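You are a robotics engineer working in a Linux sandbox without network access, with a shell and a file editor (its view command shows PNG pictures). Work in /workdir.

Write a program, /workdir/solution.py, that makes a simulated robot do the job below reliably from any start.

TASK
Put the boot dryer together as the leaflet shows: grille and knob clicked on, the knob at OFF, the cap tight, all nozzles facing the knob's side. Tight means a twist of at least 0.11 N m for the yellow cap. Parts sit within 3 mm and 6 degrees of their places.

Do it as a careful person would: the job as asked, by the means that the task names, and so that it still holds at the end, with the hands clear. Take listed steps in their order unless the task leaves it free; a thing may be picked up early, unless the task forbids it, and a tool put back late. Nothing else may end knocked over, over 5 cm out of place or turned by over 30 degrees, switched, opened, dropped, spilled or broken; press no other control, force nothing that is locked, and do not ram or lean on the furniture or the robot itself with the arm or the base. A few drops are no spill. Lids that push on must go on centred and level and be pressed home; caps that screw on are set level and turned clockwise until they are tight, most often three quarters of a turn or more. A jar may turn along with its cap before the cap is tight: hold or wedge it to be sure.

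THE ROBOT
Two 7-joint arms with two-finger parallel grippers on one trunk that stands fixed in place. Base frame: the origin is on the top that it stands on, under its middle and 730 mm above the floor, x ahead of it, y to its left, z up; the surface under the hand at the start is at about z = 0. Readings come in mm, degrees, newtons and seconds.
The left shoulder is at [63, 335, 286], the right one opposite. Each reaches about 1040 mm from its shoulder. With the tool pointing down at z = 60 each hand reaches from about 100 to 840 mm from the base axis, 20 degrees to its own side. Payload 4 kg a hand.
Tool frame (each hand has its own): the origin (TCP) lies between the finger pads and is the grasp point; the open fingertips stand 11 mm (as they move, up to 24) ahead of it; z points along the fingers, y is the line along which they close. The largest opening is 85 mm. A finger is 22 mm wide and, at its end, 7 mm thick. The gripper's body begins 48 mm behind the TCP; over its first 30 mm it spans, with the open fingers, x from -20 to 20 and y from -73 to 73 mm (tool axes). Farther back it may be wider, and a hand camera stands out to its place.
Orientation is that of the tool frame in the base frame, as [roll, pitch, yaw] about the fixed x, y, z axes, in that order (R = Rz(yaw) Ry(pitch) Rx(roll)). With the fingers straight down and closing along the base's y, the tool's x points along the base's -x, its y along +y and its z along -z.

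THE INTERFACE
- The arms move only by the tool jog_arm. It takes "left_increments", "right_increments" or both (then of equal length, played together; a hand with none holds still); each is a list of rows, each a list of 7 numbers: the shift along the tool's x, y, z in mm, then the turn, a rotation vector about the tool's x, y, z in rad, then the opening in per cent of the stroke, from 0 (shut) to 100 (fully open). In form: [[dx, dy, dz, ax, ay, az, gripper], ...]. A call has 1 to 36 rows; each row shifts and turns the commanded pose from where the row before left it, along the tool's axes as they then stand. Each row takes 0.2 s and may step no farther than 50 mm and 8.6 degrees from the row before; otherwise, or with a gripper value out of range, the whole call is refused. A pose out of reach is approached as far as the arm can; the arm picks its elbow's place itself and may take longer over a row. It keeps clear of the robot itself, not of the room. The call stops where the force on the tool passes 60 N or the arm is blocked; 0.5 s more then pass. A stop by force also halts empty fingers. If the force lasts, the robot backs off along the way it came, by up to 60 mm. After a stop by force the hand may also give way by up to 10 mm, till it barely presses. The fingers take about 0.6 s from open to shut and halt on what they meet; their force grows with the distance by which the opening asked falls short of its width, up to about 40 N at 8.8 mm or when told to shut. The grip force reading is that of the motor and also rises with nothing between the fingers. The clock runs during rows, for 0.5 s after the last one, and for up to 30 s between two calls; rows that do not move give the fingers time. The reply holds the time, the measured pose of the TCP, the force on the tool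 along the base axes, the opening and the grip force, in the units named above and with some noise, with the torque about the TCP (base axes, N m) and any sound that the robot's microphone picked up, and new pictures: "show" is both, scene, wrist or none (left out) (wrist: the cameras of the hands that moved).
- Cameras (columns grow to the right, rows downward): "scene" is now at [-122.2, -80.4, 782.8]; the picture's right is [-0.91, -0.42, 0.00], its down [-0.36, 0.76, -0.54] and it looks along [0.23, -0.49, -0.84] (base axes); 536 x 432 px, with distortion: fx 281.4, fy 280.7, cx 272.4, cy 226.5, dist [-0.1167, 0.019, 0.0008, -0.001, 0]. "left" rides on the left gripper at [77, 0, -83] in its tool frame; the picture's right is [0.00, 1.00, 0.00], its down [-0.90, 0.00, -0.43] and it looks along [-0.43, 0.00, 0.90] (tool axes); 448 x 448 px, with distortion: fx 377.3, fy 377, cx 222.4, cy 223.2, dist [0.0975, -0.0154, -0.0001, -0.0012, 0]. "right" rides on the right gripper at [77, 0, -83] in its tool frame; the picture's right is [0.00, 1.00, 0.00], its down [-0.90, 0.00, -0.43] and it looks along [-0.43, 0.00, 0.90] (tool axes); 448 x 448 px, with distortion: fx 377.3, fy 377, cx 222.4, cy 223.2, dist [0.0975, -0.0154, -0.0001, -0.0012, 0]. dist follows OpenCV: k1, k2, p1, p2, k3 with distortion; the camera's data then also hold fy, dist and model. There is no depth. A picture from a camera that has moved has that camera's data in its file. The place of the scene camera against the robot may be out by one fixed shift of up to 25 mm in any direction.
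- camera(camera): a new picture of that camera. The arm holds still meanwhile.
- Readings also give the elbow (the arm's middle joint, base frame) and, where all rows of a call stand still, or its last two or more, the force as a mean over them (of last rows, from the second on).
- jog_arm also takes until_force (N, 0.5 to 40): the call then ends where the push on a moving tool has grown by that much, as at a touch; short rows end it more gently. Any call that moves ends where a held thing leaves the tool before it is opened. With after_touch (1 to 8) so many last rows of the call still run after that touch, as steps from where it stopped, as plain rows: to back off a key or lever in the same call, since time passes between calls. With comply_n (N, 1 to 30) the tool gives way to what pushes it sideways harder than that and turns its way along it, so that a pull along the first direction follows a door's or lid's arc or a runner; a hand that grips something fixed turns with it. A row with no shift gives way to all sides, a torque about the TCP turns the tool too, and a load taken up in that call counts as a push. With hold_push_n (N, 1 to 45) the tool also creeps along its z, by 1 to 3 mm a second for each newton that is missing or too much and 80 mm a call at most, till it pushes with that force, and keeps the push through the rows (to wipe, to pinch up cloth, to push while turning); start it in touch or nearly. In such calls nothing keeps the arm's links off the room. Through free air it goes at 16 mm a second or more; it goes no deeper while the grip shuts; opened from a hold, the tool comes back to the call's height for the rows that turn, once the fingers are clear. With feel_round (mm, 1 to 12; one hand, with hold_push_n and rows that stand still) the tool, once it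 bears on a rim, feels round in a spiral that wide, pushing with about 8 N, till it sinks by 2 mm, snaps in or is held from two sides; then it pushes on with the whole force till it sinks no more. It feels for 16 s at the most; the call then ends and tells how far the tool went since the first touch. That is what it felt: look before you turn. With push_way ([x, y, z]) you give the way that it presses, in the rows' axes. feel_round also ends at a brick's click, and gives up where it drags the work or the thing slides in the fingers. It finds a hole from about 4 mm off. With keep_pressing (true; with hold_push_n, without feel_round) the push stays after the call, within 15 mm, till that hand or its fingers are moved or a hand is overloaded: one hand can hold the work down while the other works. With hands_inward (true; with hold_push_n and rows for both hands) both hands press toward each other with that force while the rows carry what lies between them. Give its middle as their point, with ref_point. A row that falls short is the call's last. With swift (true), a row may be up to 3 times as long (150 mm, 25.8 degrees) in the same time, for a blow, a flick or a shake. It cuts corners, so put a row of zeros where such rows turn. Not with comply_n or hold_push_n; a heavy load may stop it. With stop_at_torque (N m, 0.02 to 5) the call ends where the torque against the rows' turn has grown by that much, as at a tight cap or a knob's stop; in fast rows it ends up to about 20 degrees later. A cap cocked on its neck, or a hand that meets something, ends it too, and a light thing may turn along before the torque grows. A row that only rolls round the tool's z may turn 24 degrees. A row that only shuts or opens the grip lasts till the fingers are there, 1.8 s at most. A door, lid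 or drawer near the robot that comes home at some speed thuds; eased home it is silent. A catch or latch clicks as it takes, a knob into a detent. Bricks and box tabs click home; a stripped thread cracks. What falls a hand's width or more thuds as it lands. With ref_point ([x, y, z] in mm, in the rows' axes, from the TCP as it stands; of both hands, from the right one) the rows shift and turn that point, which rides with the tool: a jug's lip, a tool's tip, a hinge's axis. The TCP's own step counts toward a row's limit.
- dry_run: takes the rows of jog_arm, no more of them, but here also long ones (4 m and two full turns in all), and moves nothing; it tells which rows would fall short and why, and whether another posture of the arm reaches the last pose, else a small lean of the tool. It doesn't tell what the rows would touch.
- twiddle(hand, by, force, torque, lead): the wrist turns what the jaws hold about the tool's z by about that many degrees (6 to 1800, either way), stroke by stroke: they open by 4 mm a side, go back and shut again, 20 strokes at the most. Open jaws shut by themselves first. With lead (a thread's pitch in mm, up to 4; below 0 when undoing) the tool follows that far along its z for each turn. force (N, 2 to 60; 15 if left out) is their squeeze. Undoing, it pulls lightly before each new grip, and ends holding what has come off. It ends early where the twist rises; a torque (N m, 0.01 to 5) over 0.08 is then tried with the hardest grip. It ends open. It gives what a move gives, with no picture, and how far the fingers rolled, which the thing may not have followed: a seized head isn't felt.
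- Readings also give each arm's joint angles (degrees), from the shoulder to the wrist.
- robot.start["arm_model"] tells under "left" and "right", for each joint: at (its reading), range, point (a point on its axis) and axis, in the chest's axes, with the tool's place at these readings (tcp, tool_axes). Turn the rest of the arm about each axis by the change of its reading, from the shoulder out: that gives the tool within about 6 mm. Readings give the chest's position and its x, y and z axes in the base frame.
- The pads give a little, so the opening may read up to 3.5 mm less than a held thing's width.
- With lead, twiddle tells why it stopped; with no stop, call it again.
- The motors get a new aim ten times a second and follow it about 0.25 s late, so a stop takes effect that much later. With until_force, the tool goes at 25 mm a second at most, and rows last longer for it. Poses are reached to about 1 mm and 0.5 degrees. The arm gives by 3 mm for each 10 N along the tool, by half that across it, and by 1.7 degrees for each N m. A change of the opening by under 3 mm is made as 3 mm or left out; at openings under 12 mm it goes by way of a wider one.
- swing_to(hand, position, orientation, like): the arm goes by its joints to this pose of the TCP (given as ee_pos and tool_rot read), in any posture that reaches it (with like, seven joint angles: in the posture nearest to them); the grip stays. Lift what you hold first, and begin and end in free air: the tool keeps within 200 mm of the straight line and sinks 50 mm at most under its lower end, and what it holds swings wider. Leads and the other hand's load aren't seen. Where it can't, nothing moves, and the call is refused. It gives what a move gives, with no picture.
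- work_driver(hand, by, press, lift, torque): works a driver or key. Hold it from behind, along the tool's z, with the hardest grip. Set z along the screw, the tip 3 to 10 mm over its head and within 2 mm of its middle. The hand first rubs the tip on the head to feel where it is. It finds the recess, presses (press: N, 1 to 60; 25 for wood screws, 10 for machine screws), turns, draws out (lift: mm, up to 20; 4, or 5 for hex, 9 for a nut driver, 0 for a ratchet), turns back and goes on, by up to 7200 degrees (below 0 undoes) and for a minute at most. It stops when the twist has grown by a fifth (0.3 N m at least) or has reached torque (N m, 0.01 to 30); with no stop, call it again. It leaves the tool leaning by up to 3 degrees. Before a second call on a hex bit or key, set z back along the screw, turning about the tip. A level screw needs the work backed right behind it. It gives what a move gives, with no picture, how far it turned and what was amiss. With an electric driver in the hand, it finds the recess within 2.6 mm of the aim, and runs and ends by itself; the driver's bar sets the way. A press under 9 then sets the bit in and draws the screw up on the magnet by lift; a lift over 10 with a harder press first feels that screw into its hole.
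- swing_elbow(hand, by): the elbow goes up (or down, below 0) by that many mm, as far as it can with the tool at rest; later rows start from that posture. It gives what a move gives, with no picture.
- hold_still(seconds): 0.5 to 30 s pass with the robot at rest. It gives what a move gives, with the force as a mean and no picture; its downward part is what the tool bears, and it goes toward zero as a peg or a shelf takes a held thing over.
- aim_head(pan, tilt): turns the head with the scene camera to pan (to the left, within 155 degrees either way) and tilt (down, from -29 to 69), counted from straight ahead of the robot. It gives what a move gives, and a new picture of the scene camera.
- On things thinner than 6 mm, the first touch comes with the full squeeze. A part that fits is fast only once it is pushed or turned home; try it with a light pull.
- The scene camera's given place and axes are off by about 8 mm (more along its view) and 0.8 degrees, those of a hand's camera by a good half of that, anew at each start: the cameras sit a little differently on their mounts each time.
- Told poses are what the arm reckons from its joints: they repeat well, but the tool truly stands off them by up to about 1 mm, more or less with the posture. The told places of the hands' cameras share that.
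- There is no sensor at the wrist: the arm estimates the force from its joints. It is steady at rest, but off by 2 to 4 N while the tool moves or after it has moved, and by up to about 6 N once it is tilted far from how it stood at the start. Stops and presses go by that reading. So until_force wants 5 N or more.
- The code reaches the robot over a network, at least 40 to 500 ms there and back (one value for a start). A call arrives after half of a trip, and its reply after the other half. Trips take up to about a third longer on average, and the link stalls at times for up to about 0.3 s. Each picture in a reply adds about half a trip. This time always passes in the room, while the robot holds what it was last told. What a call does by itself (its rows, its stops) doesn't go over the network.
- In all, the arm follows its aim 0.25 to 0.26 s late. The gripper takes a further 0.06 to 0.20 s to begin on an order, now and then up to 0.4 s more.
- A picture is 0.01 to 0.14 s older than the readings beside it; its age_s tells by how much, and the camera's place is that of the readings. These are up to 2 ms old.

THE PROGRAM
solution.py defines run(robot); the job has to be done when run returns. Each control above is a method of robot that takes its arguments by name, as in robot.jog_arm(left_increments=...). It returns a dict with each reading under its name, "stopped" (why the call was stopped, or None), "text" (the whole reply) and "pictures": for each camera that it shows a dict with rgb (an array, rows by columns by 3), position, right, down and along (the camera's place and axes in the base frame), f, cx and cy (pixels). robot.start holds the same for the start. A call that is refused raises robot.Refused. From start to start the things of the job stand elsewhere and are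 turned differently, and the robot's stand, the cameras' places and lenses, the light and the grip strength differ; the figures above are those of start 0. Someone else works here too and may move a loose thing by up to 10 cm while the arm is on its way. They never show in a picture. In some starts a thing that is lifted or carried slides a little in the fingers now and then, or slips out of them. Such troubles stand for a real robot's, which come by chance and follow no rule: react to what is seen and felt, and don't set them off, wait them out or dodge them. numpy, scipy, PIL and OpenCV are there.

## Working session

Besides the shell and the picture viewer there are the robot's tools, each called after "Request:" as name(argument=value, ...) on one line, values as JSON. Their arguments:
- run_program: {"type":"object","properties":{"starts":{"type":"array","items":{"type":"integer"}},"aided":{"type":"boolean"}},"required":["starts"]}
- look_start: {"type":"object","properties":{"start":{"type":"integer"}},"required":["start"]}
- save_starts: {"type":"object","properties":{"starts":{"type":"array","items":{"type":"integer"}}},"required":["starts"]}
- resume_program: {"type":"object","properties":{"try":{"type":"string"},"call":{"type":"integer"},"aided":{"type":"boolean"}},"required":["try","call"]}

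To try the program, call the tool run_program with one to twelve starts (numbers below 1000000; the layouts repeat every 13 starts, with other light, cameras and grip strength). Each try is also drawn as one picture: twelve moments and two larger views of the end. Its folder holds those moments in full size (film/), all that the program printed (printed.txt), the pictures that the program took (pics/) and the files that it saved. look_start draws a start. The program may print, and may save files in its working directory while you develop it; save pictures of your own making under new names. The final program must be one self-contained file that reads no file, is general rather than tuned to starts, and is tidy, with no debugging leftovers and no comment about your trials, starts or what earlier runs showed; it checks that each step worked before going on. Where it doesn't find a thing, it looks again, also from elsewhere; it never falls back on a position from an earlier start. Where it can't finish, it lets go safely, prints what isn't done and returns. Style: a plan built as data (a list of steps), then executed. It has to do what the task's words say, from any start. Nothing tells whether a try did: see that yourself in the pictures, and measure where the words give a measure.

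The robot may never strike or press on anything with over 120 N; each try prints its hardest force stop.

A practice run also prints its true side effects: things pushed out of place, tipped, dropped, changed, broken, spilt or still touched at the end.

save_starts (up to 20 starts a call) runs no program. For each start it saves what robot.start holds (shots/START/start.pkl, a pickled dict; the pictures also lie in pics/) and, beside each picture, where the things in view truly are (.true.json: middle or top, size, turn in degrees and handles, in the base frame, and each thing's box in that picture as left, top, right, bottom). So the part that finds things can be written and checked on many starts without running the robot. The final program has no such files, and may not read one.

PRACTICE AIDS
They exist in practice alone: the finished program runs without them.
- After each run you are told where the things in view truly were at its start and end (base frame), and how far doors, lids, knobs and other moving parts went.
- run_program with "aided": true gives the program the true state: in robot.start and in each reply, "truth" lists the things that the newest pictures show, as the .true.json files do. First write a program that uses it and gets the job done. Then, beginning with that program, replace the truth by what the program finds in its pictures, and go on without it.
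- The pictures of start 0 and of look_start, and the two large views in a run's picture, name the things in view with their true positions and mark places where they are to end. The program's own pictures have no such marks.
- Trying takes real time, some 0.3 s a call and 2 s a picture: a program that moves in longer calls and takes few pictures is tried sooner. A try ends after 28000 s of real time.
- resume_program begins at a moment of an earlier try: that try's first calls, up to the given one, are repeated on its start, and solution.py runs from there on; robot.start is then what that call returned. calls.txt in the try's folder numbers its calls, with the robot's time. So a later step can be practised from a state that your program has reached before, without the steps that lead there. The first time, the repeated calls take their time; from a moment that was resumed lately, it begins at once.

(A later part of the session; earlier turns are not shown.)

Request:
run_program(starts=[0,4,5,6,7,8,9,10,11,12])

```text
start 0: the program ran to its end; ended at 930 s after 432 calls; force stops 0; side effects: none; picture: runs/019_start0/film.png
truly, at the start (base frame, mm): fan housing middle [219.0, -591.0, 38.0], turned 109.0 degrees; air duct middle [202.0, -1001.0, 51.0], turned 88.0 degrees; air duct middle [284.0, -931.0, 51.0], turned 88.0 degrees; air duct middle [204.0, -929.0, 51.0], turned 88.0 degrees; air duct middle [286.0, -860.0, 51.0], turned 88.0 degrees; air duct middle [206.0, -857.0, 51.0], turned 88.0 degrees; orange boot nozzle middle [191.0, -306.0, 56.0], turned 85.0 degrees; blue shoe nozzle middle [175.0, -236.0, 59.0], turned 85.0 degrees; orange boot nozzle middle [204.0, -170.0, 56.0], turned 85.0 degrees; blue shoe nozzle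 middle [187.0, -100.0, 59.0], turned 85.0 degrees; white filter middle [402.0, -954.0, 8.0], turned 96.0 degrees; green scent capsule middle [409.0, -394.0, 21.0], turned 61.0 degrees; blue grille middle [387.0, -856.0, 12.0], turned 97.0 degrees; yellow cap middle [286.0, -351.0, 13.0], turned 116.0 degrees; timer knob middle [293.0, -214.0, 9.0], turned 169.0 degrees; leaflet middle [-84.0, -789.0, 133.0], turned 76.0 degrees
truly, at the end (base frame, mm): fan housing middle [219.0, -591.0, 38.0], turned 109.0 degrees; air duct middle [218.0, -723.0, 160.0], turned 109.0 degrees; air duct middle [136.0, -488.0, 160.0], turned -71.0 degrees; air duct middle [218.0, -724.0, 90.0], turned 109.0 degrees; air duct middle [191.0, -648.0, 90.0], turned 109.0 degrees; air duct middle [162.0, -564.0, 90.0], turned 109.0 degrees; air duct middle [135.0, -488.0, 90.0], turned 109.0 degrees; orange boot nozzle middle [240.0, -715.0, 235.0], turned 109.0 degrees; blue shoe nozzle middle [191.0, -648.0, 168.0], turned 109.0 degrees; orange boot nozzle middle [157.0, -480.0, 235.0], turned 109.0 degrees; blue shoe nozzle middle [162.0, -564.0, 168.0], turned 110.0 degrees; blue grille middle [284.0, -664.0, 71.0], turned 109.0 degrees; yellow cap middle [250.0, -565.0, 78.0], turned 61.0 degrees; timer knob middle [220.0, -480.0, 75.0], turned 112.0 degrees; red side board middle [390.0, 70.0, 43.0], turned 90.0 degrees; red side board middle [336.0, 70.0, 43.0], turned 90.0 degrees
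#430 The boot dryer is put together.
calls 432 cpu 35

start 4: the program ran to its end; ended at 781 s after 429 calls; force stops 0; side effects: none; picture: runs/019_start4/film.png
truly, at the start (base frame, mm): fan housing middle [212.0, -582.0, 38.0], turned 100.0 degrees; air duct middle [270.0, -961.0, 51.0], turned 108.0 degrees; air duct middle [194.0, -985.0, 51.0], turned 108.0 degrees; air duct middle [248.0, -892.0, 51.0], turned 108.0 degrees; air duct middle [172.0, -916.0, 51.0], turned 108.0 degrees; air duct middle [226.0, -824.0, 51.0], turned 108.0 degrees; air duct middle [150.0, -848.0, 51.0], turned 108.0 degrees; orange boot nozzle middle [230.0, -354.0, 56.0], turned 95.0 degrees; blue shoe nozzle middle [200.0, -288.0, 59.0], turned 95.0 degrees; orange boot nozzle middle [217.0, -218.0, 56.0], turned 95.0 degrees; blue shoe nozzle middle [188.0, -153.0, 59.0], turned 95.0 degrees; green scent capsule middle [368.0, -389.0, 21.0], turned 94.0 degrees; blue grille middle [389.0, -795.0, 12.0], turned 65.0 degrees; yellow cap middle [309.0, -267.0, 13.0], turned 60.0 degrees; timer knob middle [295.0, -171.0, 9.0], turned 161.0 degrees; red side board middle [390.0, 70.0, 43.0], turned 90.0 degrees
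truly, at the end (base frame, mm): fan housing middle [212.0, -581.0, 38.0], turned 100.0 degrees; air duct middle [147.0, -466.0, 160.0], turned 9.0 degrees; air duct middle [190.0, -712.0, 160.0], turned 99.0 degrees; air duct middle [176.0, -633.0, 90.0], turned 100.0 degrees; air duct middle [190.0, -712.0, 90.0], turned 100.0 degrees; air duct middle [147.0, -466.0, 90.0], turned 99.0 degrees; air duct middle [161.0, -544.0, 90.0], turned 100.0 degrees; orange boot nozzle middle [213.0, -708.0, 235.0], turned 99.0 degrees; blue shoe nozzle middle [176.0, -633.0, 168.0], turned 100.0 degrees; orange boot nozzle middle [170.0, -463.0, 235.0], turned 99.0 degrees; blue shoe nozzle middle [161.0, -545.0, 168.0], turned 100.0 degrees; blue grille middle [265.0, -663.0, 71.0], turned 100.0 degrees; yellow cap middle [247.0, -560.0, 78.0], turned -3.0 degrees; timer knob middle [232.0, -471.0, 75.0], turned 101.0 degrees; red side board middle [390.0, 70.0, 43.0], turned 90.0 degrees; red side board middle [336.0, 70.0, 43.0], turned 90.0 degrees
#427 The boot dryer is put together.
calls 429 cpu 32

start 5: the program ran to its end; ended at 860 s after 423 calls; force stops 0; side effects: none; picture: runs/019_start5/film.png
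truly, at the start (base frame, mm): fan housing middle [194.0, -614.0, 38.0], turned 92.0 degrees; air duct middle [188.0, -1005.0, 51.0], turned 95.0 degrees; air duct middle [261.0, -926.0, 51.0], turned 95.0 degrees; air duct middle [181.0, -933.0, 51.0], turned 95.0 degrees; air duct middle [255.0, -854.0, 51.0], turned 95.0 degrees; air duct middle [175.0, -861.0, 51.0], turned 95.0 degrees; orange boot nozzle middle [212.0, -368.0, 56.0], turned 96.0 degrees; blue shoe nozzle middle [182.0, -303.0, 59.0], turned 96.0 degrees; orange boot nozzle middle [197.0, -233.0, 56.0], turned 96.0 degrees; blue shoe nozzle middle [167.0, -168.0, 59.0], turned 96.0 degrees; white filter middle [372.0, -938.0, 8.0], turned 84.0 degrees; green scent capsule middle [325.0, -415.0, 21.0], turned 117.0 degrees; blue grille middle [400.0, -748.0, 12.0], turned 87.0 degrees; yellow cap middle [301.0, -288.0, 13.0], turned 94.0 degrees; timer knob middle [351.0, -172.0, 9.0], turned 147.0 degrees; red side board middle [390.0, 70.0, 43.0], turned 90.0 degrees
truly, at the end (base frame, mm): fan housing middle [194.0, -614.0, 38.0], turned 92.0 degrees; air duct middle [152.0, -740.0, 160.0], turned 91.0 degrees; air duct middle [146.0, -490.0, 160.0], turned 1.0 degrees; air duct middle [152.0, -740.0, 90.0], turned 92.0 degrees; air duct middle [150.0, -660.0, 90.0], turned 91.0 degrees; air duct middle [148.0, -570.0, 90.0], turned 92.0 degrees; air duct middle [145.0, -490.0, 90.0], turned 91.0 degrees; orange boot nozzle middle [174.0, -739.0, 235.0], turned 91.0 degrees; blue shoe nozzle middle [149.0, -660.0, 168.0], turned 91.0 degrees; orange boot nozzle middle [169.0, -490.0, 235.0], turned 91.0 degrees; blue shoe nozzle middle [148.0, -569.0, 168.0], turned 92.0 degrees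; blue grille middle [234.0, -702.0, 71.0], turned 92.0 degrees; yellow cap middle [231.0, -598.0, 78.0], turned 23.0 degrees; timer knob middle [229.0, -508.0, 75.0], turned 93.0 degrees; red side board middle [390.0, 70.0, 43.0], turned 90.0 degrees; red side board middle [336.0, 70.0, 43.0], turned 90.0 degrees
#421 The boot dryer is put together.
calls 423 cpu 34

start 6: the program ran to its end; ended at 758 s after 412 calls; force stops 0; side effects: none; picture: runs/019_start6/film.png
truly, at the start (base frame, mm): fan housing middle [196.0, -613.0, 38.0], turned 95.0 degrees; air duct middle [186.0, -1009.0, 51.0], turned 90.0 degrees; air duct middle [106.0, -1009.0, 51.0], turned 90.0 degrees; air duct middle [185.0, -937.0, 51.0], turned 90.0 degrees; air duct middle [105.0, -937.0, 51.0], turned 90.0 degrees; air duct middle [185.0, -865.0, 51.0], turned 90.0 degrees; air duct middle [105.0, -865.0, 51.0], turned 90.0 degrees; orange boot nozzle middle [194.0, -341.0, 56.0], turned 65.0 degrees; blue shoe nozzle middle [202.0, -269.0, 59.0], turned 65.0 degrees; orange boot nozzle middle [252.0, -218.0, 56.0], turned 65.0 degrees; blue shoe nozzle middle [260.0, -147.0, 59.0], turned 65.0 degrees; white filter middle [306.0, -884.0, 8.0], turned 103.0 degrees; green scent capsule middle [373.0, -353.0, 21.0], turned 66.0 degrees; blue grille middle [402.0, -759.0, 12.0], turned 91.0 degrees; yellow cap middle [359.0, -244.0, 13.0], turned 118.0 degrees; timer knob middle [396.0, -168.0, 9.0], turned 125.0 degrees
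truly, at the end (base frame, mm): fan housing middle [197.0, -613.0, 38.0], turned 95.0 degrees; air duct middle [162.0, -741.0, 160.0], turned 94.0 degrees; air duct middle [142.0, -492.0, 160.0], turned 5.0 degrees; air duct middle [156.0, -661.0, 90.0], turned 95.0 degrees; air duct middle [162.0, -741.0, 90.0], turned 95.0 degrees; air duct middle [148.0, -572.0, 90.0], turned 95.0 degrees; air duct middle [142.0, -492.0, 90.0], turned 95.0 degrees; orange boot nozzle middle [186.0, -739.0, 235.0], turned 94.0 degrees; blue shoe nozzle middle [156.0, -661.0, 168.0], turned 95.0 degrees; orange boot nozzle middle [165.0, -490.0, 235.0], turned 95.0 degrees; blue shoe nozzle middle [149.0, -572.0, 168.0], turned 95.0 degrees; blue grille middle [242.0, -700.0, 71.0], turned 95.0 degrees; yellow cap middle [233.0, -595.0, 78.0], turned 50.0 degrees; timer knob middle [226.0, -505.0, 75.0], turned 96.0 degrees; red side board middle [390.0, 70.0, 43.0], turned 90.0 degrees; red side board middle [336.0, 70.0, 43.0], turned 90.0 degrees
#410 The boot dryer is put together.
calls 412 cpu 32

start 7: the program ran to its end; ended at 885 s after 444 calls; force stops 0; side effects: none; picture: runs/019_start7/film.png
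truly, at the start (base frame, mm): fan housing middle [233.0, -481.0, 38.0], turned 85.0 degrees; air duct middle [285.0, -844.0, 51.0], turned 102.0 degrees; air duct middle [206.0, -861.0, 51.0], turned 102.0 degrees; air duct middle [270.0, -774.0, 51.0], turned 102.0 degrees; air duct middle [192.0, -790.0, 51.0], turned 102.0 degrees; air duct middle [255.0, -703.0, 51.0], turned 102.0 degrees; air duct middle [177.0, -720.0, 51.0], turned 102.0 degrees; orange boot nozzle middle [199.0, -245.0, 56.0], turned 93.0 degrees; blue shoe nozzle middle [172.0, -178.0, 59.0], turned 93.0 degrees; orange boot nozzle middle [192.0, -109.0, 56.0], turned 93.0 degrees; blue shoe nozzle middle [166.0, -42.0, 59.0], turned 93.0 degrees; white filter middle [406.0, -878.0, 8.0], turned 89.0 degrees; green scent capsule middle [381.0, -350.0, 21.0], turned 106.0 degrees; blue grille middle [375.0, -747.0, 12.0], turned 90.0 degrees; yellow cap middle [336.0, -252.0, 13.0], turned 123.0 degrees; timer knob middle [274.0, -31.0, 9.0], turned 163.0 degrees
truly, at the end (base frame, mm): fan housing middle [232.0, -483.0, 38.0], turned 85.0 degrees; air duct middle [199.0, -353.0, 160.0], turned 84.0 degrees; air duct middle [175.0, -603.0, 160.0], turned -6.0 degrees; air duct middle [183.0, -523.0, 90.0], turned 85.0 degrees; air duct middle [175.0, -603.0, 90.0], turned 84.0 degrees; air duct middle [199.0, -354.0, 90.0], turned 174.0 degrees; air duct middle [191.0, -433.0, 90.0], turned 175.0 degrees; orange boot nozzle middle [198.0, -606.0, 235.0], turned 84.0 degrees; blue shoe nozzle middle [183.0, -523.0, 168.0], turned 85.0 degrees; orange boot nozzle middle [221.0, -356.0, 235.0], turned 84.0 degrees; blue shoe nozzle middle [191.0, -433.0, 168.0], turned 85.0 degrees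; blue grille middle [261.0, -576.0, 71.0], turned 85.0 degrees; yellow cap middle [271.0, -471.0, 78.0], turned 75.0 degrees; timer knob middle [279.0, -382.0, 75.0], turned 87.0 degrees; red side board middle [390.0, 170.0, 43.0], turned 90.0 degrees; red side board middle [336.0, 170.0, 43.0], turned 90.0 degrees
#156 Trying again to set the knob on the shaft: the knob was not where it had been seen.
#442 The boot dryer is put together.
calls 444 cpu 39

start 8: the program ran to its end; ended at 844 s after 437 calls; force stops 0; side effects: none; picture: runs/019_start8/film.png
truly, at the start (base frame, mm): fan housing middle [252.0, -486.0, 38.0], turned 92.0 degrees; air duct middle [281.0, -881.0, 51.0], turned 101.0 degrees; air duct middle [202.0, -897.0, 51.0], turned 101.0 degrees; air duct middle [266.0, -811.0, 51.0], turned 101.0 degrees; air duct middle [188.0, -827.0, 51.0], turned 101.0 degrees; air duct middle [252.0, -740.0, 51.0], turned 101.0 degrees; air duct middle [174.0, -756.0, 51.0], turned 101.0 degrees; orange boot nozzle middle [243.0, -204.0, 56.0], turned 102.0 degrees; blue shoe nozzle middle [205.0, -143.0, 59.0], turned 102.0 degrees; orange boot nozzle middle [213.0, -71.0, 56.0], turned 102.0 degrees; blue shoe nozzle middle [176.0, -10.0, 59.0], turned 102.0 degrees; white filter middle [400.0, -874.0, 8.0], turned 93.0 degrees; green scent capsule middle [418.0, -243.0, 21.0], turned 83.0 degrees; blue grille middle [393.0, -713.0, 12.0], turned 88.0 degrees; yellow cap middle [329.0, -144.0, 13.0], turned 77.0 degrees; timer knob middle [361.0, -56.0, 9.0], turned 142.0 degrees
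truly, at the end (base frame, mm): fan housing middle [252.0, -487.0, 38.0], turned 92.0 degrees; air duct middle [202.0, -363.0, 160.0], turned 92.0 degrees; air duct middle [210.0, -612.0, 160.0], turned 91.0 degrees; air duct middle [208.0, -533.0, 90.0], turned 92.0 degrees; air duct middle [210.0, -613.0, 90.0], turned 92.0 degrees; air duct middle [202.0, -363.0, 90.0], turned -178.0 degrees; air duct middle [205.0, -443.0, 90.0], turned -178.0 degrees; orange boot nozzle middle [233.0, -612.0, 235.0], turned 91.0 degrees; blue shoe nozzle middle [208.0, -532.0, 168.0], turned 92.0 degrees; orange boot nozzle middle [225.0, -363.0, 235.0], turned 92.0 degrees; blue shoe nozzle middle [206.0, -443.0, 168.0], turned 92.0 degrees; blue grille middle [293.0, -575.0, 71.0], turned 92.0 degrees; yellow cap middle [289.0, -470.0, 78.0], turned 20.0 degrees; timer knob middle [286.0, -380.0, 75.0], turned 94.0 degrees; red side board middle [390.0, 170.0, 43.0], turned 90.0 degrees; red side board middle [336.0, 170.0, 43.0], turned 90.0 degrees
#436 The boot dryer is put together.
calls 437 cpu 43

start 9: the program ran to its end; ended at 904 s after 428 calls; force stops 0; side effects: none; picture: runs/019_start9/film.png
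truly, at the start (base frame, mm): fan housing middle [180.0, -581.0, 38.0], turned 96.0 degrees; air duct middle [219.0, -983.0, 51.0], turned 92.0 degrees; air duct middle [139.0, -985.0, 51.0], turned 92.0 degrees; air duct middle [217.0, -911.0, 51.0], turned 92.0 degrees; air duct middle [137.0, -913.0, 51.0], turned 92.0 degrees; air duct middle [214.0, -839.0, 51.0], turned 92.0 degrees; air duct middle [134.0, -841.0, 51.0], turned 92.0 degrees; orange boot nozzle middle [254.0, -353.0, 56.0], turned 106.0 degrees; blue shoe nozzle middle [214.0, -294.0, 59.0], turned 106.0 degrees; orange boot nozzle middle [217.0, -222.0, 56.0], turned 106.0 degrees; blue shoe nozzle middle [176.0, -163.0, 59.0], turned 106.0 degrees; white filter middle [355.0, -931.0, 8.0], turned 76.0 degrees; green scent capsule middle [379.0, -345.0, 21.0], turned 109.0 degrees; blue grille middle [380.0, -712.0, 12.0], turned 59.0 degrees; yellow cap middle [402.0, -232.0, 13.0], turned 106.0 degrees; timer knob middle [387.0, -149.0, 9.0], turned 161.0 degrees
truly, at the end (base frame, mm): fan housing middle [180.0, -581.0, 38.0], turned 96.0 degrees; air duct middle [150.0, -710.0, 160.0], turned 96.0 degrees; air duct middle [122.0, -462.0, 160.0], turned -174.0 degrees; air duct middle [150.0, -710.0, 90.0], turned 96.0 degrees; air duct middle [141.0, -630.0, 90.0], turned 96.0 degrees; air duct middle [131.0, -541.0, 90.0], turned 96.0 degrees; air duct middle [122.0, -462.0, 90.0], turned 6.0 degrees; orange boot nozzle middle [173.0, -708.0, 235.0], turned 97.0 degrees; blue shoe nozzle middle [141.0, -630.0, 168.0], turned 96.0 degrees; orange boot nozzle middle [145.0, -459.0, 235.0], turned 96.0 degrees; blue shoe nozzle middle [131.0, -541.0, 168.0], turned 96.0 degrees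; blue grille middle [228.0, -666.0, 71.0], turned 97.0 degrees; yellow cap middle [217.0, -562.0, 78.0], turned 39.0 degrees; timer knob middle [206.0, -472.0, 75.0], turned 102.0 degrees; red side board middle [390.0, 70.0, 43.0], turned 90.0 degrees; red side board middle [336.0, 70.0, 43.0], turned 90.0 degrees
#426 The boot dryer is put together.
calls 428 cpu 33

start 10: the program ran to its end; ended at 888 s after 435 calls; force stops 0; side effects: none; picture: runs/019_start10/film.png
truly, at the start (base frame, mm): fan housing middle [208.0, -573.0, 38.0], turned 104.0 degrees; air duct middle [241.0, -1000.0, 51.0], turned 79.0 degrees; air duct middle [162.0, -986.0, 51.0], turned 79.0 degrees; air duct middle [254.0, -930.0, 51.0], turned 79.0 degrees; air duct middle [176.0, -915.0, 51.0], turned 79.0 degrees; air duct middle [267.0, -859.0, 51.0], turned 79.0 degrees; air duct middle [189.0, -844.0, 51.0], turned 79.0 degrees; orange boot nozzle middle [279.0, -326.0, 56.0], turned 97.0 degrees; blue shoe nozzle middle [249.0, -261.0, 59.0], turned 97.0 degrees; orange boot nozzle middle [264.0, -191.0, 56.0], turned 97.0 degrees; blue shoe nozzle middle [233.0, -126.0, 59.0], turned 97.0 degrees; white filter middle [389.0, -988.0, 8.0], turned 85.0 degrees; green scent capsule middle [413.0, -427.0, 21.0], turned 126.0 degrees; yellow cap middle [381.0, -321.0, 13.0], turned 72.0 degrees; timer knob middle [345.0, -124.0, 9.0], turned 144.0 degrees; red side board middle [390.0, 70.0, 43.0], turned 90.0 degrees
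truly, at the end (base frame, mm): fan housing middle [209.0, -572.0, 38.0], turned 104.0 degrees; air duct middle [195.0, -705.0, 160.0], turned 104.0 degrees; air duct middle [136.0, -462.0, 160.0], turned -166.0 degrees; air duct middle [195.0, -705.0, 90.0], turned 103.0 degrees; air duct middle [176.0, -626.0, 90.0], turned 103.0 degrees; air duct middle [154.0, -539.0, 90.0], turned 105.0 degrees; air duct middle [136.0, -462.0, 90.0], turned 104.0 degrees; orange boot nozzle middle [217.0, -700.0, 235.0], turned 104.0 degrees; blue shoe nozzle middle [175.0, -626.0, 168.0], turned 103.0 degrees; orange boot nozzle middle [158.0, -456.0, 235.0], turned 104.0 degrees; blue shoe nozzle middle [154.0, -539.0, 168.0], turned 105.0 degrees; blue grille middle [267.0, -650.0, 71.0], turned 104.0 degrees; yellow cap middle [242.0, -548.0, 78.0], turned 27.0 degrees; timer knob middle [220.0, -461.0, 75.0], turned 110.0 degrees; red side board middle [390.0, 70.0, 43.0], turned 90.0 degrees; red side board middle [336.0, 70.0, 43.0], turned 90.0 degrees
#433 The boot dryer is put together.
calls 435 cpu 37

start 11: the program ran to its end; ended at 273 s after 130 calls; force stops 0; side effects: none; picture: runs/019_start11/film.png
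truly, at the start (base frame, mm): fan housing middle [210.0, -481.0, 38.0], turned 92.0 degrees; air duct middle [276.0, -858.0, 51.0], turned 91.0 degrees; air duct middle [196.0, -859.0, 51.0], turned 91.0 degrees; air duct middle [275.0, -786.0, 51.0], turned 91.0 degrees; air duct middle [195.0, -787.0, 51.0], turned 91.0 degrees; air duct middle [274.0, -714.0, 51.0], turned 91.0 degrees; air duct middle [194.0, -715.0, 51.0], turned 91.0 degrees; orange boot nozzle middle [278.0, -247.0, 56.0], turned 103.0 degrees; blue shoe nozzle middle [241.0, -186.0, 59.0], turned 103.0 degrees; orange boot nozzle middle [248.0, -115.0, 56.0], turned 103.0 degrees; blue shoe nozzle middle [211.0, -53.0, 59.0], turned 103.0 degrees; white filter middle [368.0, -771.0, 8.0], turned 89.0 degrees; green scent capsule middle [408.0, -289.0, 21.0], turned 104.0 degrees; blue grille middle [377.0, -645.0, 12.0], turned 86.0 degrees; yellow cap middle [406.0, -172.0, 13.0], turned 114.0 degrees; timer knob middle [340.0, -49.0, 9.0], turned 140.0 degrees
truly, at the end (base frame, mm): fan housing middle [209.0, -482.0, 38.0], turned 91.0 degrees; air duct middle [196.0, -859.0, 51.0], turned 91.0 degrees; air duct middle [195.0, -787.0, 51.0], turned 91.0 degrees; air duct middle [274.0, -714.0, 51.0], turned 91.0 degrees; air duct middle [194.0, -715.0, 51.0], turned 91.0 degrees; orange boot nozzle middle [278.0, -247.0, 56.0], turned 103.0 degrees; blue shoe nozzle middle [241.0, -186.0, 59.0], turned 103.0 degrees; orange boot nozzle middle [248.0, -115.0, 56.0], turned 103.0 degrees; blue shoe nozzle middle [211.0, -53.0, 59.0], turned 103.0 degrees; green scent capsule middle [246.0, -466.0, 64.0], turned 57.0 degrees; blue grille middle [249.0, -571.0, 71.0], turned 91.0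 degrees; yellow cap middle [246.0, -466.0, 84.0], turned 39.0 degrees; timer knob middle [340.0, -49.0, 9.0], turned 140.0 degrees; red side board middle [390.0, 170.0, 43.0], turned 90.0 degrees; red side board middle [336.0, 170.0, 43.0], turned 90.0 degrees; divider middle [282.0, 170.0, 43.0], turned 90.0 degrees
#128 Could not screw the cap tight: the cap is out of reach.
#128 Not done: screw the cap tight; set the knob on the shaft; click the knob on; turn the knob to OFF; plug a duct onto column 4; plug a duct onto column 3; plug a 
calls 130 cpu 24

start 12: the program ran to its end; ended at 770 s after 433 calls; force stops 0; side effects: none; picture: runs/019_start12/film.png
truly, at the start (base frame, mm): fan housing middle [193.0, -609.0, 38.0], turned 97.0 degrees; air duct middle [208.0, -991.0, 51.0], turned 93.0 degrees; air duct middle [128.0, -996.0, 51.0], turned 93.0 degrees; air duct middle [204.0, -919.0, 51.0], turned 93.0 degrees; air duct middle [124.0, -924.0, 51.0], turned 93.0 degrees; air duct middle [200.0, -848.0, 51.0], turned 93.0 degrees; air duct middle [120.0, -852.0, 51.0], turned 93.0 degrees; orange boot nozzle middle [274.0, -363.0, 56.0], turned 93.0 degrees; blue shoe nozzle middle [247.0, -296.0, 59.0], turned 93.0 degrees; orange boot nozzle middle [267.0, -227.0, 56.0], turned 93.0 degrees; blue shoe nozzle middle [241.0, -160.0, 59.0], turned 93.0 degrees; white filter middle [398.0, -865.0, 8.0], turned 93.0 degrees; green scent capsule middle [388.0, -441.0, 21.0], turned 105.0 degrees; blue grille middle [387.0, -755.0, 12.0], turned 96.0 degrees; yellow cap middle [356.0, -258.0, 13.0], turned 123.0 degrees; timer knob middle [375.0, -140.0, 9.0], turned 156.0 degrees
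truly, at the end (base frame, mm): fan housing middle [193.0, -609.0, 38.0], turned 98.0 degrees; air duct middle [165.0, -739.0, 160.0], turned 96.0 degrees; air duct middle [133.0, -491.0, 160.0], turned 97.0 degrees; air duct middle [155.0, -660.0, 90.0], turned 98.0 degrees; air duct middle [165.0, -739.0, 90.0], turned 97.0 degrees; air duct middle [143.0, -570.0, 90.0], turned 97.0 degrees; air duct middle [133.0, -491.0, 90.0], turned 97.0 degrees; orange boot nozzle middle [188.0, -737.0, 235.0], turned 96.0 degrees; blue shoe nozzle middle [154.0, -660.0, 168.0], turned 98.0 degrees; orange boot nozzle middle [155.0, -488.0, 235.0], turned 98.0 degrees; blue shoe nozzle middle [143.0, -570.0, 168.0], turned 97.0 degrees; blue grille middle [243.0, -693.0, 71.0], turned 98.0 degrees; yellow cap middle [229.0, -589.0, 78.0], turned 57.0 degrees; timer knob middle [217.0, -500.0, 75.0], turned 103.0 degrees; red side board middle [390.0, 70.0, 43.0], turned 90.0 degrees; red side board middle [336.0, 70.0, 43.0], turned 90.0 degrees
#431 The boot dryer is put together.
calls 433 cpu 34
```

```bash
cd /workdir; ls; ls src dev tmp runs | head -120; wc -l src/*
```

```text
__pycache__
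dev
pics
runs
shots
solution.py
src
start0
tmp
dev:
base.py
build.sh
crop.py
e1.py
e2.py
ed.py
kin.py
lib.py
mont.py
par.sh
rec.py
vis0.py
x1.py
x2.py
x3.py
x4.py
x_common.py

runs:
002_start1
003_start0
004_start0
005_start0
006_start0
007_start0
008_start0
009_start0
010_start1
011_start1
012_start15
012_start16
012_start17
012_start18
013_start13
013_start14
013_start19
013_start20
013_start21
013_start22
013_start23
013_start24
013_start25
014_start1
015_start1
016_start1
017_start1
017_start2
018_start1
018_start2
018_start3
019_start0
019_start10
019_start11
019_start12
019_start4
019_start5
019_start6
019_start7
019_start8
019_start9

src:
10_geometry.py
20_kit.py
30_camera.py
40_find.py
50_arm.py
60_scene.py
70_planner.py
80_job.py

tmp:
_all.py
a.py
b.py
ba.py
bsd.pkl
c.py
corr0.npy
d14.py
m.png
m2.png
mount0.npy
o0.txt
o1.txt
oa.txt
ob.txt
opt.py
p.py
r_blue_s1.png
r_blue_s2.png
r_blue_u.png
r_duct_a.png
r_duct_b.png
r_duct_s1.png
r_duct_s2.png
r_duct_u.png
r_filter_a.png
r_filter_b.png
r_grille_a.png
r_grille_b.png
r_grille_s1.png
r_grille_s2.png
r_grille_u.png
r_knob_s1.png
r_knob_s2.png
r_knob_u.png
r_leaf_a.png
r_leaf_b.png
r_noz_a.png
r_noz_b.png
r_noz_c.png
r_orange_s1.png
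r_orange_s2.png
r_orange_u.png
r_ov_0.png
r_ov_1.png
r_ov_2.png
scenes0.pkl
  219 src/10_geometry.py
  144 src/20_kit.py
  181 src/30_camera.py
  108 src/40_find.py
  126 src/50_arm.py
  154 src/60_scene.py
  206 src/70_planner.py
  530 src/80_job.py
 1668 total
```

```bash
cd /workdir; cat src/00* src/10* src/20* 2>/dev/null
```

```text
"""Assembles the boot dryer with the right arm, guided by its hand camera.

Every part is modelled as a few convex solids. The models are matched to the edges in the
pictures (to find parts, to see how they sit in the fingers and to check that they are seated)
and serve as obstacles for planning grasps and paths. Lengths are in mm, poses are 4 x 4 matrices.
"""
import functools
import itertools
from dataclasses import dataclass, field

import cv2
import numpy as np
from scipy.ndimage import gaussian_filter1d
from scipy.spatial import ConvexHull, cKDTree
from scipy.spatial.transform import Rotation

# ---------------------------------------------------------------- poses

X, Y, Z = np.eye(3)
inv = np.linalg.inv
norm = np.linalg.norm


def frame(rotation=np.eye(3), position=(0, 0, 0)):
    pose = np.eye(4)
    pose[:3, :3], pose[:3, 3] = rotation, position
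    return pose


def shift(x, y, z):
    return frame(position=(x, y, z))


def turn(axis, degrees):
    return frame(cv2.Rodrigues(np.radians(degrees) * np.asarray(axis, float))[0])


def nudge(step):
    """The pose for a shift (mm) followed by a rotation vector (degrees)."""
    return frame(turn(step[3:], 1)[:3, :3], step[:3])


def apply(pose, points):
    return points @ pose[:3, :3].T + pose[:3, 3]


def rotation_vector(pose):
    return Rotation.from_matrix(pose[:3, :3]).as_rotvec()


def gap(a, b):
    """Distance and angle (degrees) between two poses."""
    cosine = (np.sum(a[:3, :3] * b[:3, :3]) - 1) / 2
    return norm(a[:3, 3] - b[:3, 3]), np.degrees(np.arccos(np.clip(cosine, -1, 1)))


def angle(a, b):
    return np.degrees(np.arccos(np.clip(a @ b / norm(a) / norm(b), -1, 1)))


def between(a, b, step, degrees):
    """Evenly spaced poses on the straight way from a (left out) to b."""
    distance, swing = gap(a, b)
    count = int(max(1, np.ceil(distance / step), np.ceil(swing / degrees)))
    axis = rotation_vector(inv(a) @ b)
    return [frame(a[:3, :3] @ cv2.Rodrigues(axis * t)[0], a[:3, 3] + t * (b[:3, 3] - a[:3, 3]))
            for t in np.arange(1, count + 1) / count]


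def respaced(poses, step, degrees):
    """A path (less its first pose) with its poses as far apart as the limits allow."""
    fine = [pose for a, b in zip(poses, poses[1:]) for pose in between(a, b, step / 4, degrees / 4)]
    kept = [poses[0]]
    for pose, following in zip(fine, fine[1:]):
        if np.any(np.array(gap(kept[-1], following)) > (step, degrees)):
            kept.append(pose)
    return kept[1:] + poses[-1:]


def raised(pose, height):
    return shift(0, 0, height) @ pose


def lifted(pose, height):
    """The pose, raised to a height if it lies below it."""
    return raised(pose, max(0, height - pose[2, 3]))


def backed(tool, distance):
    return tool @ shift(0, 0, -distance)


def spins(count):
    return [turn(Z, 360 * index / count) for index in range(count)]


def pointing_down(position, yaw=0, tilt=0):
    """Tool pose with the camera on the side `yaw`; `tilt` leans the wrist to that side."""
    return shift(*position) @ turn(Z, yaw) @ turn(Y, tilt) @ turn(X, 180)


# ---------------------------------------------------------------- shapes

def box(x, y, z):
    return np.array(list(itertools.product(x, y, z)), float)


def square(*levels):
    """Corners of a square post; each level is (height, half width, corner bevel)."""
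    return np.array([(sx * a, sy * b, z) for z, half, bevel in levels
                     for a, b in ((half, half - bevel), (half - bevel, half))
                     for sx in (-1, 1) for sy in (-1, 1)], float)


def ring(radius, z, centre=(0, 0), sides=24):
    angles = np.arange(sides) * 2 * np.pi / sides
    radius = radius * 2 / (1 + np.cos(np.pi / sides))
    return np.c_[centre[0] + radius * np.cos(angles), centre[1] + radius * np.sin(angles), np.full(sides, z)]


def round_post(*levels, centre=(0, 0)):
    """Corners of a round post; each level is (height, radius)."""
    return np.vstack([ring(radius, z, centre) for z, radius in levels])


def rectangle(x, y, z, length, width):
    return np.array([(x + a * length / 2, y + b * width / 2, z) for a, b in ((-1, -1), (1, -1), (1, 1), (-1, 1))])


def slab(profile, half, bevel):
    """A convex x-z profile (anticlockwise) drawn out along y, with bevelled edges."""
    profile = np.array(profile, float)
    ahead = np.roll(profile, -1, 0) - profile
    ahead /= norm(ahead, axis=1, keepdims=True)
    behind = -np.roll(ahead, 1, 0)
    sine = np.abs(ahead[:, 0] * behind[:, 1] - ahead[:, 1] * behind[:, 0])[:, None]
    inner = profile + bevel * (ahead + behind) / sine
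    normals = np.c_[ahead[:, 1], -ahead[:, 0]]
    layers = [(inner, half), (inner + bevel * normals, half - bevel),
              (inner + bevel * np.roll(normals, 1, 0), half - bevel)]
    return np.array([(x, side * y, z) for points, y in layers for x, z in points for side in (-1, 1)])


def along(a, b, spacing):
    count = max(1, round(norm(b - a) / spacing))
    return a + (np.arange(count)[:, None] + 0.5) / count * (b - a)


class Shape:
    """A union of convex solids, with sample points along their edges and along marks on top."""

    def __init__(self, solids, marks=(), spacing=6):
        self.solids, self.corners = solids, np.vstack(solids)
        low, high = self.corners.min(0), self.corners.max(0)
        self.centre = (low + high) / 2
        self.radius = norm(self.corners - self.centre, axis=1).max()
        hulls = [ConvexHull(corners) for corners in solids]
        self.faces = [np.unique(hull.equations.round(4), axis=0) for hull in hulls]
        rows = [row for index, hull in enumerate(hulls) for row in self._edge_rows(hull, index, spacing)]
        for outline in marks:
            for a, b in zip(outline, np.roll(outline, -1, 0)):
                rows += [(point, (b - a) / norm(b - a), Z, Z, True) for point in along(a, b, spacing)]
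        self.points, self.tangents, self.left, self.right, self.sharp = map(np.array, zip(*rows))
        self.skin = np.vstack([self._skin(hull, 1.5 * spacing) for hull in hulls])

    def _edge_rows(self, hull, index, spacing):
        others = self.faces[:index] + self.faces[index + 1:]
        for i, neighbours in enumerate(hull.neighbors):
            for corner, j in enumerate(neighbours):
                left, right = hull.equations[i, :3], hull.equations[j, :3]
                if j < i or left @ right > 0.9999:
                    continue
                a, b = hull.points[np.delete(hull.simplices[i], corner)]
                for point in along(a, b, spacing):
                    if all((faces[:, :3] @ point + faces[:, 3]).max() > 0.2 for faces in others):
                        yield point, (b - a) / norm(b - a), left, right, left @ right < 0.3

    @staticmethod
    def _skin(hull, spacing):
        """The corners, and points spread over the surface."""
        points = []
        for a, b, c in hull.points[hull.simplices]:
            n = int(max(norm(a - b), norm(b - c), norm(c - a)) / spacing) + 1
            points += [a + (b - a) * i / n + (c - a) * j / n for i in range(n + 1) for j in range(n + 1 - i)]
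        points = np.array(points)
        keep = np.unique((points / spacing).round(), axis=0, return_index=True)[1]
        return np.vstack([hull.points[hull.vertices], points[keep]])

    def resting(self, side):
        """The pose in which the shape lies over the origin on the face that looks toward `side`."""
        normals = ConvexHull(self.corners).equations[:, :3]
        down = normals[np.argmax(normals @ side)]
        rotation = Rotation.align_vectors([-Z, X], [down, Z + 0.01 * X], [1e6, 1])[0].as_matrix()
        pose = frame(rotation) @ shift(*-self.centre)
        return raised(pose, -apply(pose, self.corners)[:, 2].min())

    def distance(self, points):
        """Roughly how far points lie outside the shape (below 0: inside)."""
        return np.min([(points @ faces[:, :3].T + faces[:, 3]).max(1) for faces in self.faces], 0)

    def hides(self, points, eye, margin=-0.15):
        """Which points the shape, grown by a margin, hides from the eye."""
        hidden = np.zeros(len(points), bool)
        for faces in self.faces:
            near = points @ faces[:, :3].T + faces[:, 3] - margin
            far = faces[:, :3] @ eye + faces[:, 3] - margin
            with np.errstate(divide="ignore", invalid="ignore"):
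                crossing = near / (near - far)
            enter = np.where(near > 0, np.where(far > 0, 2, crossing), 0).max(1)
            leave = np.where((far > 0) & (near <= 0), crossing, 1).min(1)
            hidden |= enter < leave
        return hidden

    def showing(self, eye):
        """Which edge samples lie on the outline, or on a sharp edge that faces the eye."""
        left = eye @ self.left.T > np.sum(self.points * self.left, 1)
        right = eye @ self.right.T > np.sum(self.points * self.right, 1)
        return (left != right) | (left & self.sharp)


# ---------------------------------------------------------------- the gripper

CAMERA_PLACE, CAMERA_AXIS = np.array([77, 0, -83.0]), np.array([-0.431, 0, 0.902])


def fingertip(width):
    """How far the fingertips stand ahead of the TCP at an opening."""
    return 57 * np.sqrt(1 - ((width / 2 - 5) / 57) ** 2) - 32.8


@functools.lru_cache(maxsize=None)
def gripper(width):
    """The hand with its fingers, camera and wrist as a shape in the tool frame."""
    inner, tip = width / 2, fingertip(width)
    finger = [box((-11, 11), (inner, inner + 6), (tip - 38, tip)),
              box((-11, 11), (inner + 1, inner + 12), (tip - 40, tip - 12)),
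              np.array([(x, y, z) for x in (-19, 19) for y, z in (
                  (inner + 1, tip - 41), (inner + 15, tip - 37), (inner + 31, tip - 50),
                  (min(inner + 42, 73), -75), (10, -75))])]
    return Shape(finger + [corners * (1, -1, 1) for corners in finger]
                 + [box((-20, 20), (-36, 36), (-85, -50)), round_post((-85, 38), (-140, 47), (-340, 47)),
                    box((35, 102), (-16, 16), (-125, -84)), box((30, 85), (-48, 48), (-185, -135))], spacing=7)


# ---------------------------------------------------------------- the kit
# A part's frame has its origin in the middle of its foot, z up and x toward the knob's side.

DECK = 64
SPIGOT = 20
DUCT_RISE = 70
IN_HOLDER = 6
ROUND = 24
SOCKETS = [(-45, y) for y in (-125, -45, 45, 125)]
RECESS, NECK, SHAFT = (38, -90), (38, 15), (38, 105)
SPIGOT_SOLID = square((0, 11.8, 0), (4.3, 14.25, 0), (SPIGOT + 3, 14.25, 0))


@dataclass(eq=False)
class Kind:
    """A sort of thing.

    holds: (point, heading of the fingers' plane, width, cost) for each place to grip it.
    sides: directions that may point down when it has fallen over.
    symmetry: how many turns about z look alike; `reversible` if it has no top and bottom.
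    spigot: it stands in a holder at first. pointer: its mark tells its heading.
    """
    name: str
    colour: str
    solids: list
    marks: list = field(default_factory=list)
    holds: list = field(default_factory=list)
    sides: list = field(default_factory=list)
    symmetry: int = 1
    reversible: bool = False
    spigot: bool = False
    pointer: bool = False

    def __post_init__(self):
        self.shape = Shape(self.solids, self.marks, 5)
        self.rough = Shape(self.solids, self.marks, max(14, self.shape.radius / 6))
        self.height = self.shape.corners[:, 2].max()
        self.alike = spins(1 if self.pointer else self.symmetry)
        if self.reversible:
            self.alike += [spin @ shift(0, 0, self.height) @ turn(Y, 180) for spin in self.alike]
        core = self.shape.centre + 0.6 * (self.rough.skin - self.shape.centre)
        core = core[self.shape.distance(core) < -1]
        self.core = core[np.linspace(0, len(core) - 1, 8).astype(int)]
        self.upright = shift(0, 0, IN_HOLDER * self.spigot)
        self.fallen = [self.shape.resting(side) for side in self.sides]

    def grasps(self):
        """The ways to grip it: from all round each hold, with a deep or a shallow bite."""
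        headings = np.arange(0, 360, 15) if self.pointer else (0,) if self.symmetry > 1 else (0, 180)
        return [Grasp(self, pointing_down(point, heading + more, tilt) @ shift(0, 0, bite - fingertip(width)),
                      width, cost + (10 - bite) / 4)
                for point, heading, width, cost in self.holds for more in headings
                for tilt in range(-180, 180, 10) for bite in (10, 5, 0)]


@dataclass(eq=False)
class Grasp:
    """The tool's pose in a part's frame, and the opening when it holds the part."""
    kind: Kind
    pose: np.ndarray
    width: float
    cost: float = 0

    @property
    def opening(self):
        return min(85, round(self.width + 14))

    def passes(self):
        """Whether the open hand can get there without touching the part."""
        skin = gripper(self.opening).skin
        return all(self.kind.rough.distance(apply(backed(self.pose, way), skin)).min() > 1.5 for way in (0, 15, 35))


HOUSING = Kind(
    "housing", "dark",
    [np.vstack([ring(15, z, (x, y), 16) for x in (-70, 70) for y in (-145, 145) for z in (0, DECK)]),
     round_post((DECK - 2, 15.2), (75.5, 15.2), centre=NECK)],
    [rectangle(x, y, DECK, 29.3, 29.3) for x, y in SOCKETS]
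    + [rectangle(*RECESS, DECK, 51, 73.2), ring(11.6, 75.5, NECK, 16)])
FILTER = Kind(
    "filter", "white", [slab([(-23.5, 0), (23.5, 0), (23.5, 15), (-23.5, 15)], 34.5, 1)],
    holds=[((0, 0, 17), 90, 47, 0), ((0, 0, 17), 0, 69, 2)], sides=[X, Y], symmetry=2, reversible=True)
GRILLE = Kind(
    "grille", "blue",
    [slab([(-29.1, 6), (29.1, 6), (29.1, 9), (-29.1, 9)], 40.1, 0.7), box((-24.5, 24.5), (-35.5, 35.5), (0, 7)),
     slab([(-6, 6.2), (6, 6.2), (6, 23), (-6, 23)], 20, 1.6)],
    [rectangle(x, 7.55 * row, 9, 14, 3.6) for x in (-16.1, 16.1) for row in (-4, 4)],
    holds=[((0, 0, 21), 90, 12, 0), ((0, 25, 8), 90, 58, 4), ((0, -25, 8), 90, 58, 4)],
    sides=[Z, (0.55, 0, 0.83), (0, 0.6, 0.8)], symmetry=2)
CAPSULE = Kind(
    "capsule", "green", [round_post((0, 9), (2, 11), (40, 11), (42, 9))],
    holds=[((0, 0, 38), 0, 22, 0), ((0, 0, 30), 0, 22, 0.5)], sides=[X], symmetry=ROUND, reversible=True)
CAP = Kind(
    "cap", "yellow", [round_post((0, 19.3), (25, 19.3))],
    holds=[((0, 0, 16), 0, 38.5, 0)], sides=[X, Z], symmetry=ROUND)
KNOB = Kind(
    "knob", "white", [round_post((0, 16.7), (17.5, 16.7))],
    holds=[((0, 0, 14), 0, 33.5, 0)], sides=[X, Z], symmetry=ROUND, pointer=True)
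DUCT = Kind(
    "duct", "grey", [square((SPIGOT, 17.4, 1.8), (SPIGOT + DUCT_RISE, 17.4, 1.8)), SPIGOT_SOLID],
    [rectangle(0, 0, SPIGOT + DUCT_RISE, 29, 29)],
    holds=[((0, 0, 72), 0, 35, 0), ((0, 0, 55), 0, 35, 1)], sides=[X, Z], symmetry=4, spigot=True)
SHOE = Kind(
    "shoe nozzle", "blue",
    [slab([(-17, 20.7), (17, 20.7), (17, 101), (12.5, 105.5), (4.5, 103.5), (-17, 50.5)], 16.7, 2.2), SPIGOT_SOLID],
    holds=[((5, 0, 74), 0, 33.6, 0), ((0, 0, 55), 0, 33.6, 1), ((0, 0, 40), 90, 33.6, 2)],
    sides=[Y, -Y, X, -X, (-0.93, 0, 0.38)], spigot=True)
BOOT = Kind(
    "boot nozzle", "orange",
    [slab([(-17, 21.3), (17, 21.3), (17, 66), (-17, 66)], 16.7, 2.2),
     slab([(-17, 57), (17, 57), (59.7, 81), (61.5, 93), (54, 100.5), (-8, 86.5), (-17, 71)], 16.7, 2.2),
     SPIGOT_SOLID],
    holds=[((9, 0, 72), 0, 33.6, 0), ((0, 0, 55), 0, 33.6, 1), ((0, 0, 39), 90, 33.6, 2), ((0, 0, 32), 90, 33.6, 3)],
    sides=[Y, -Y, -X, (0.86, 0, -0.51), (-0.22, 0, 0.98)], spigot=True)
HOLDER = Shape([box((-40, 40), (-38, 38), (-IN_HOLDER, SPIGOT))], spacing=14)
STOCK = {BOOT: 2, GRILLE: 1, SHOE: 2, CAPSULE: 1, CAP: 1, DUCT: 6, KNOB: 1, FILTER: 1}
```

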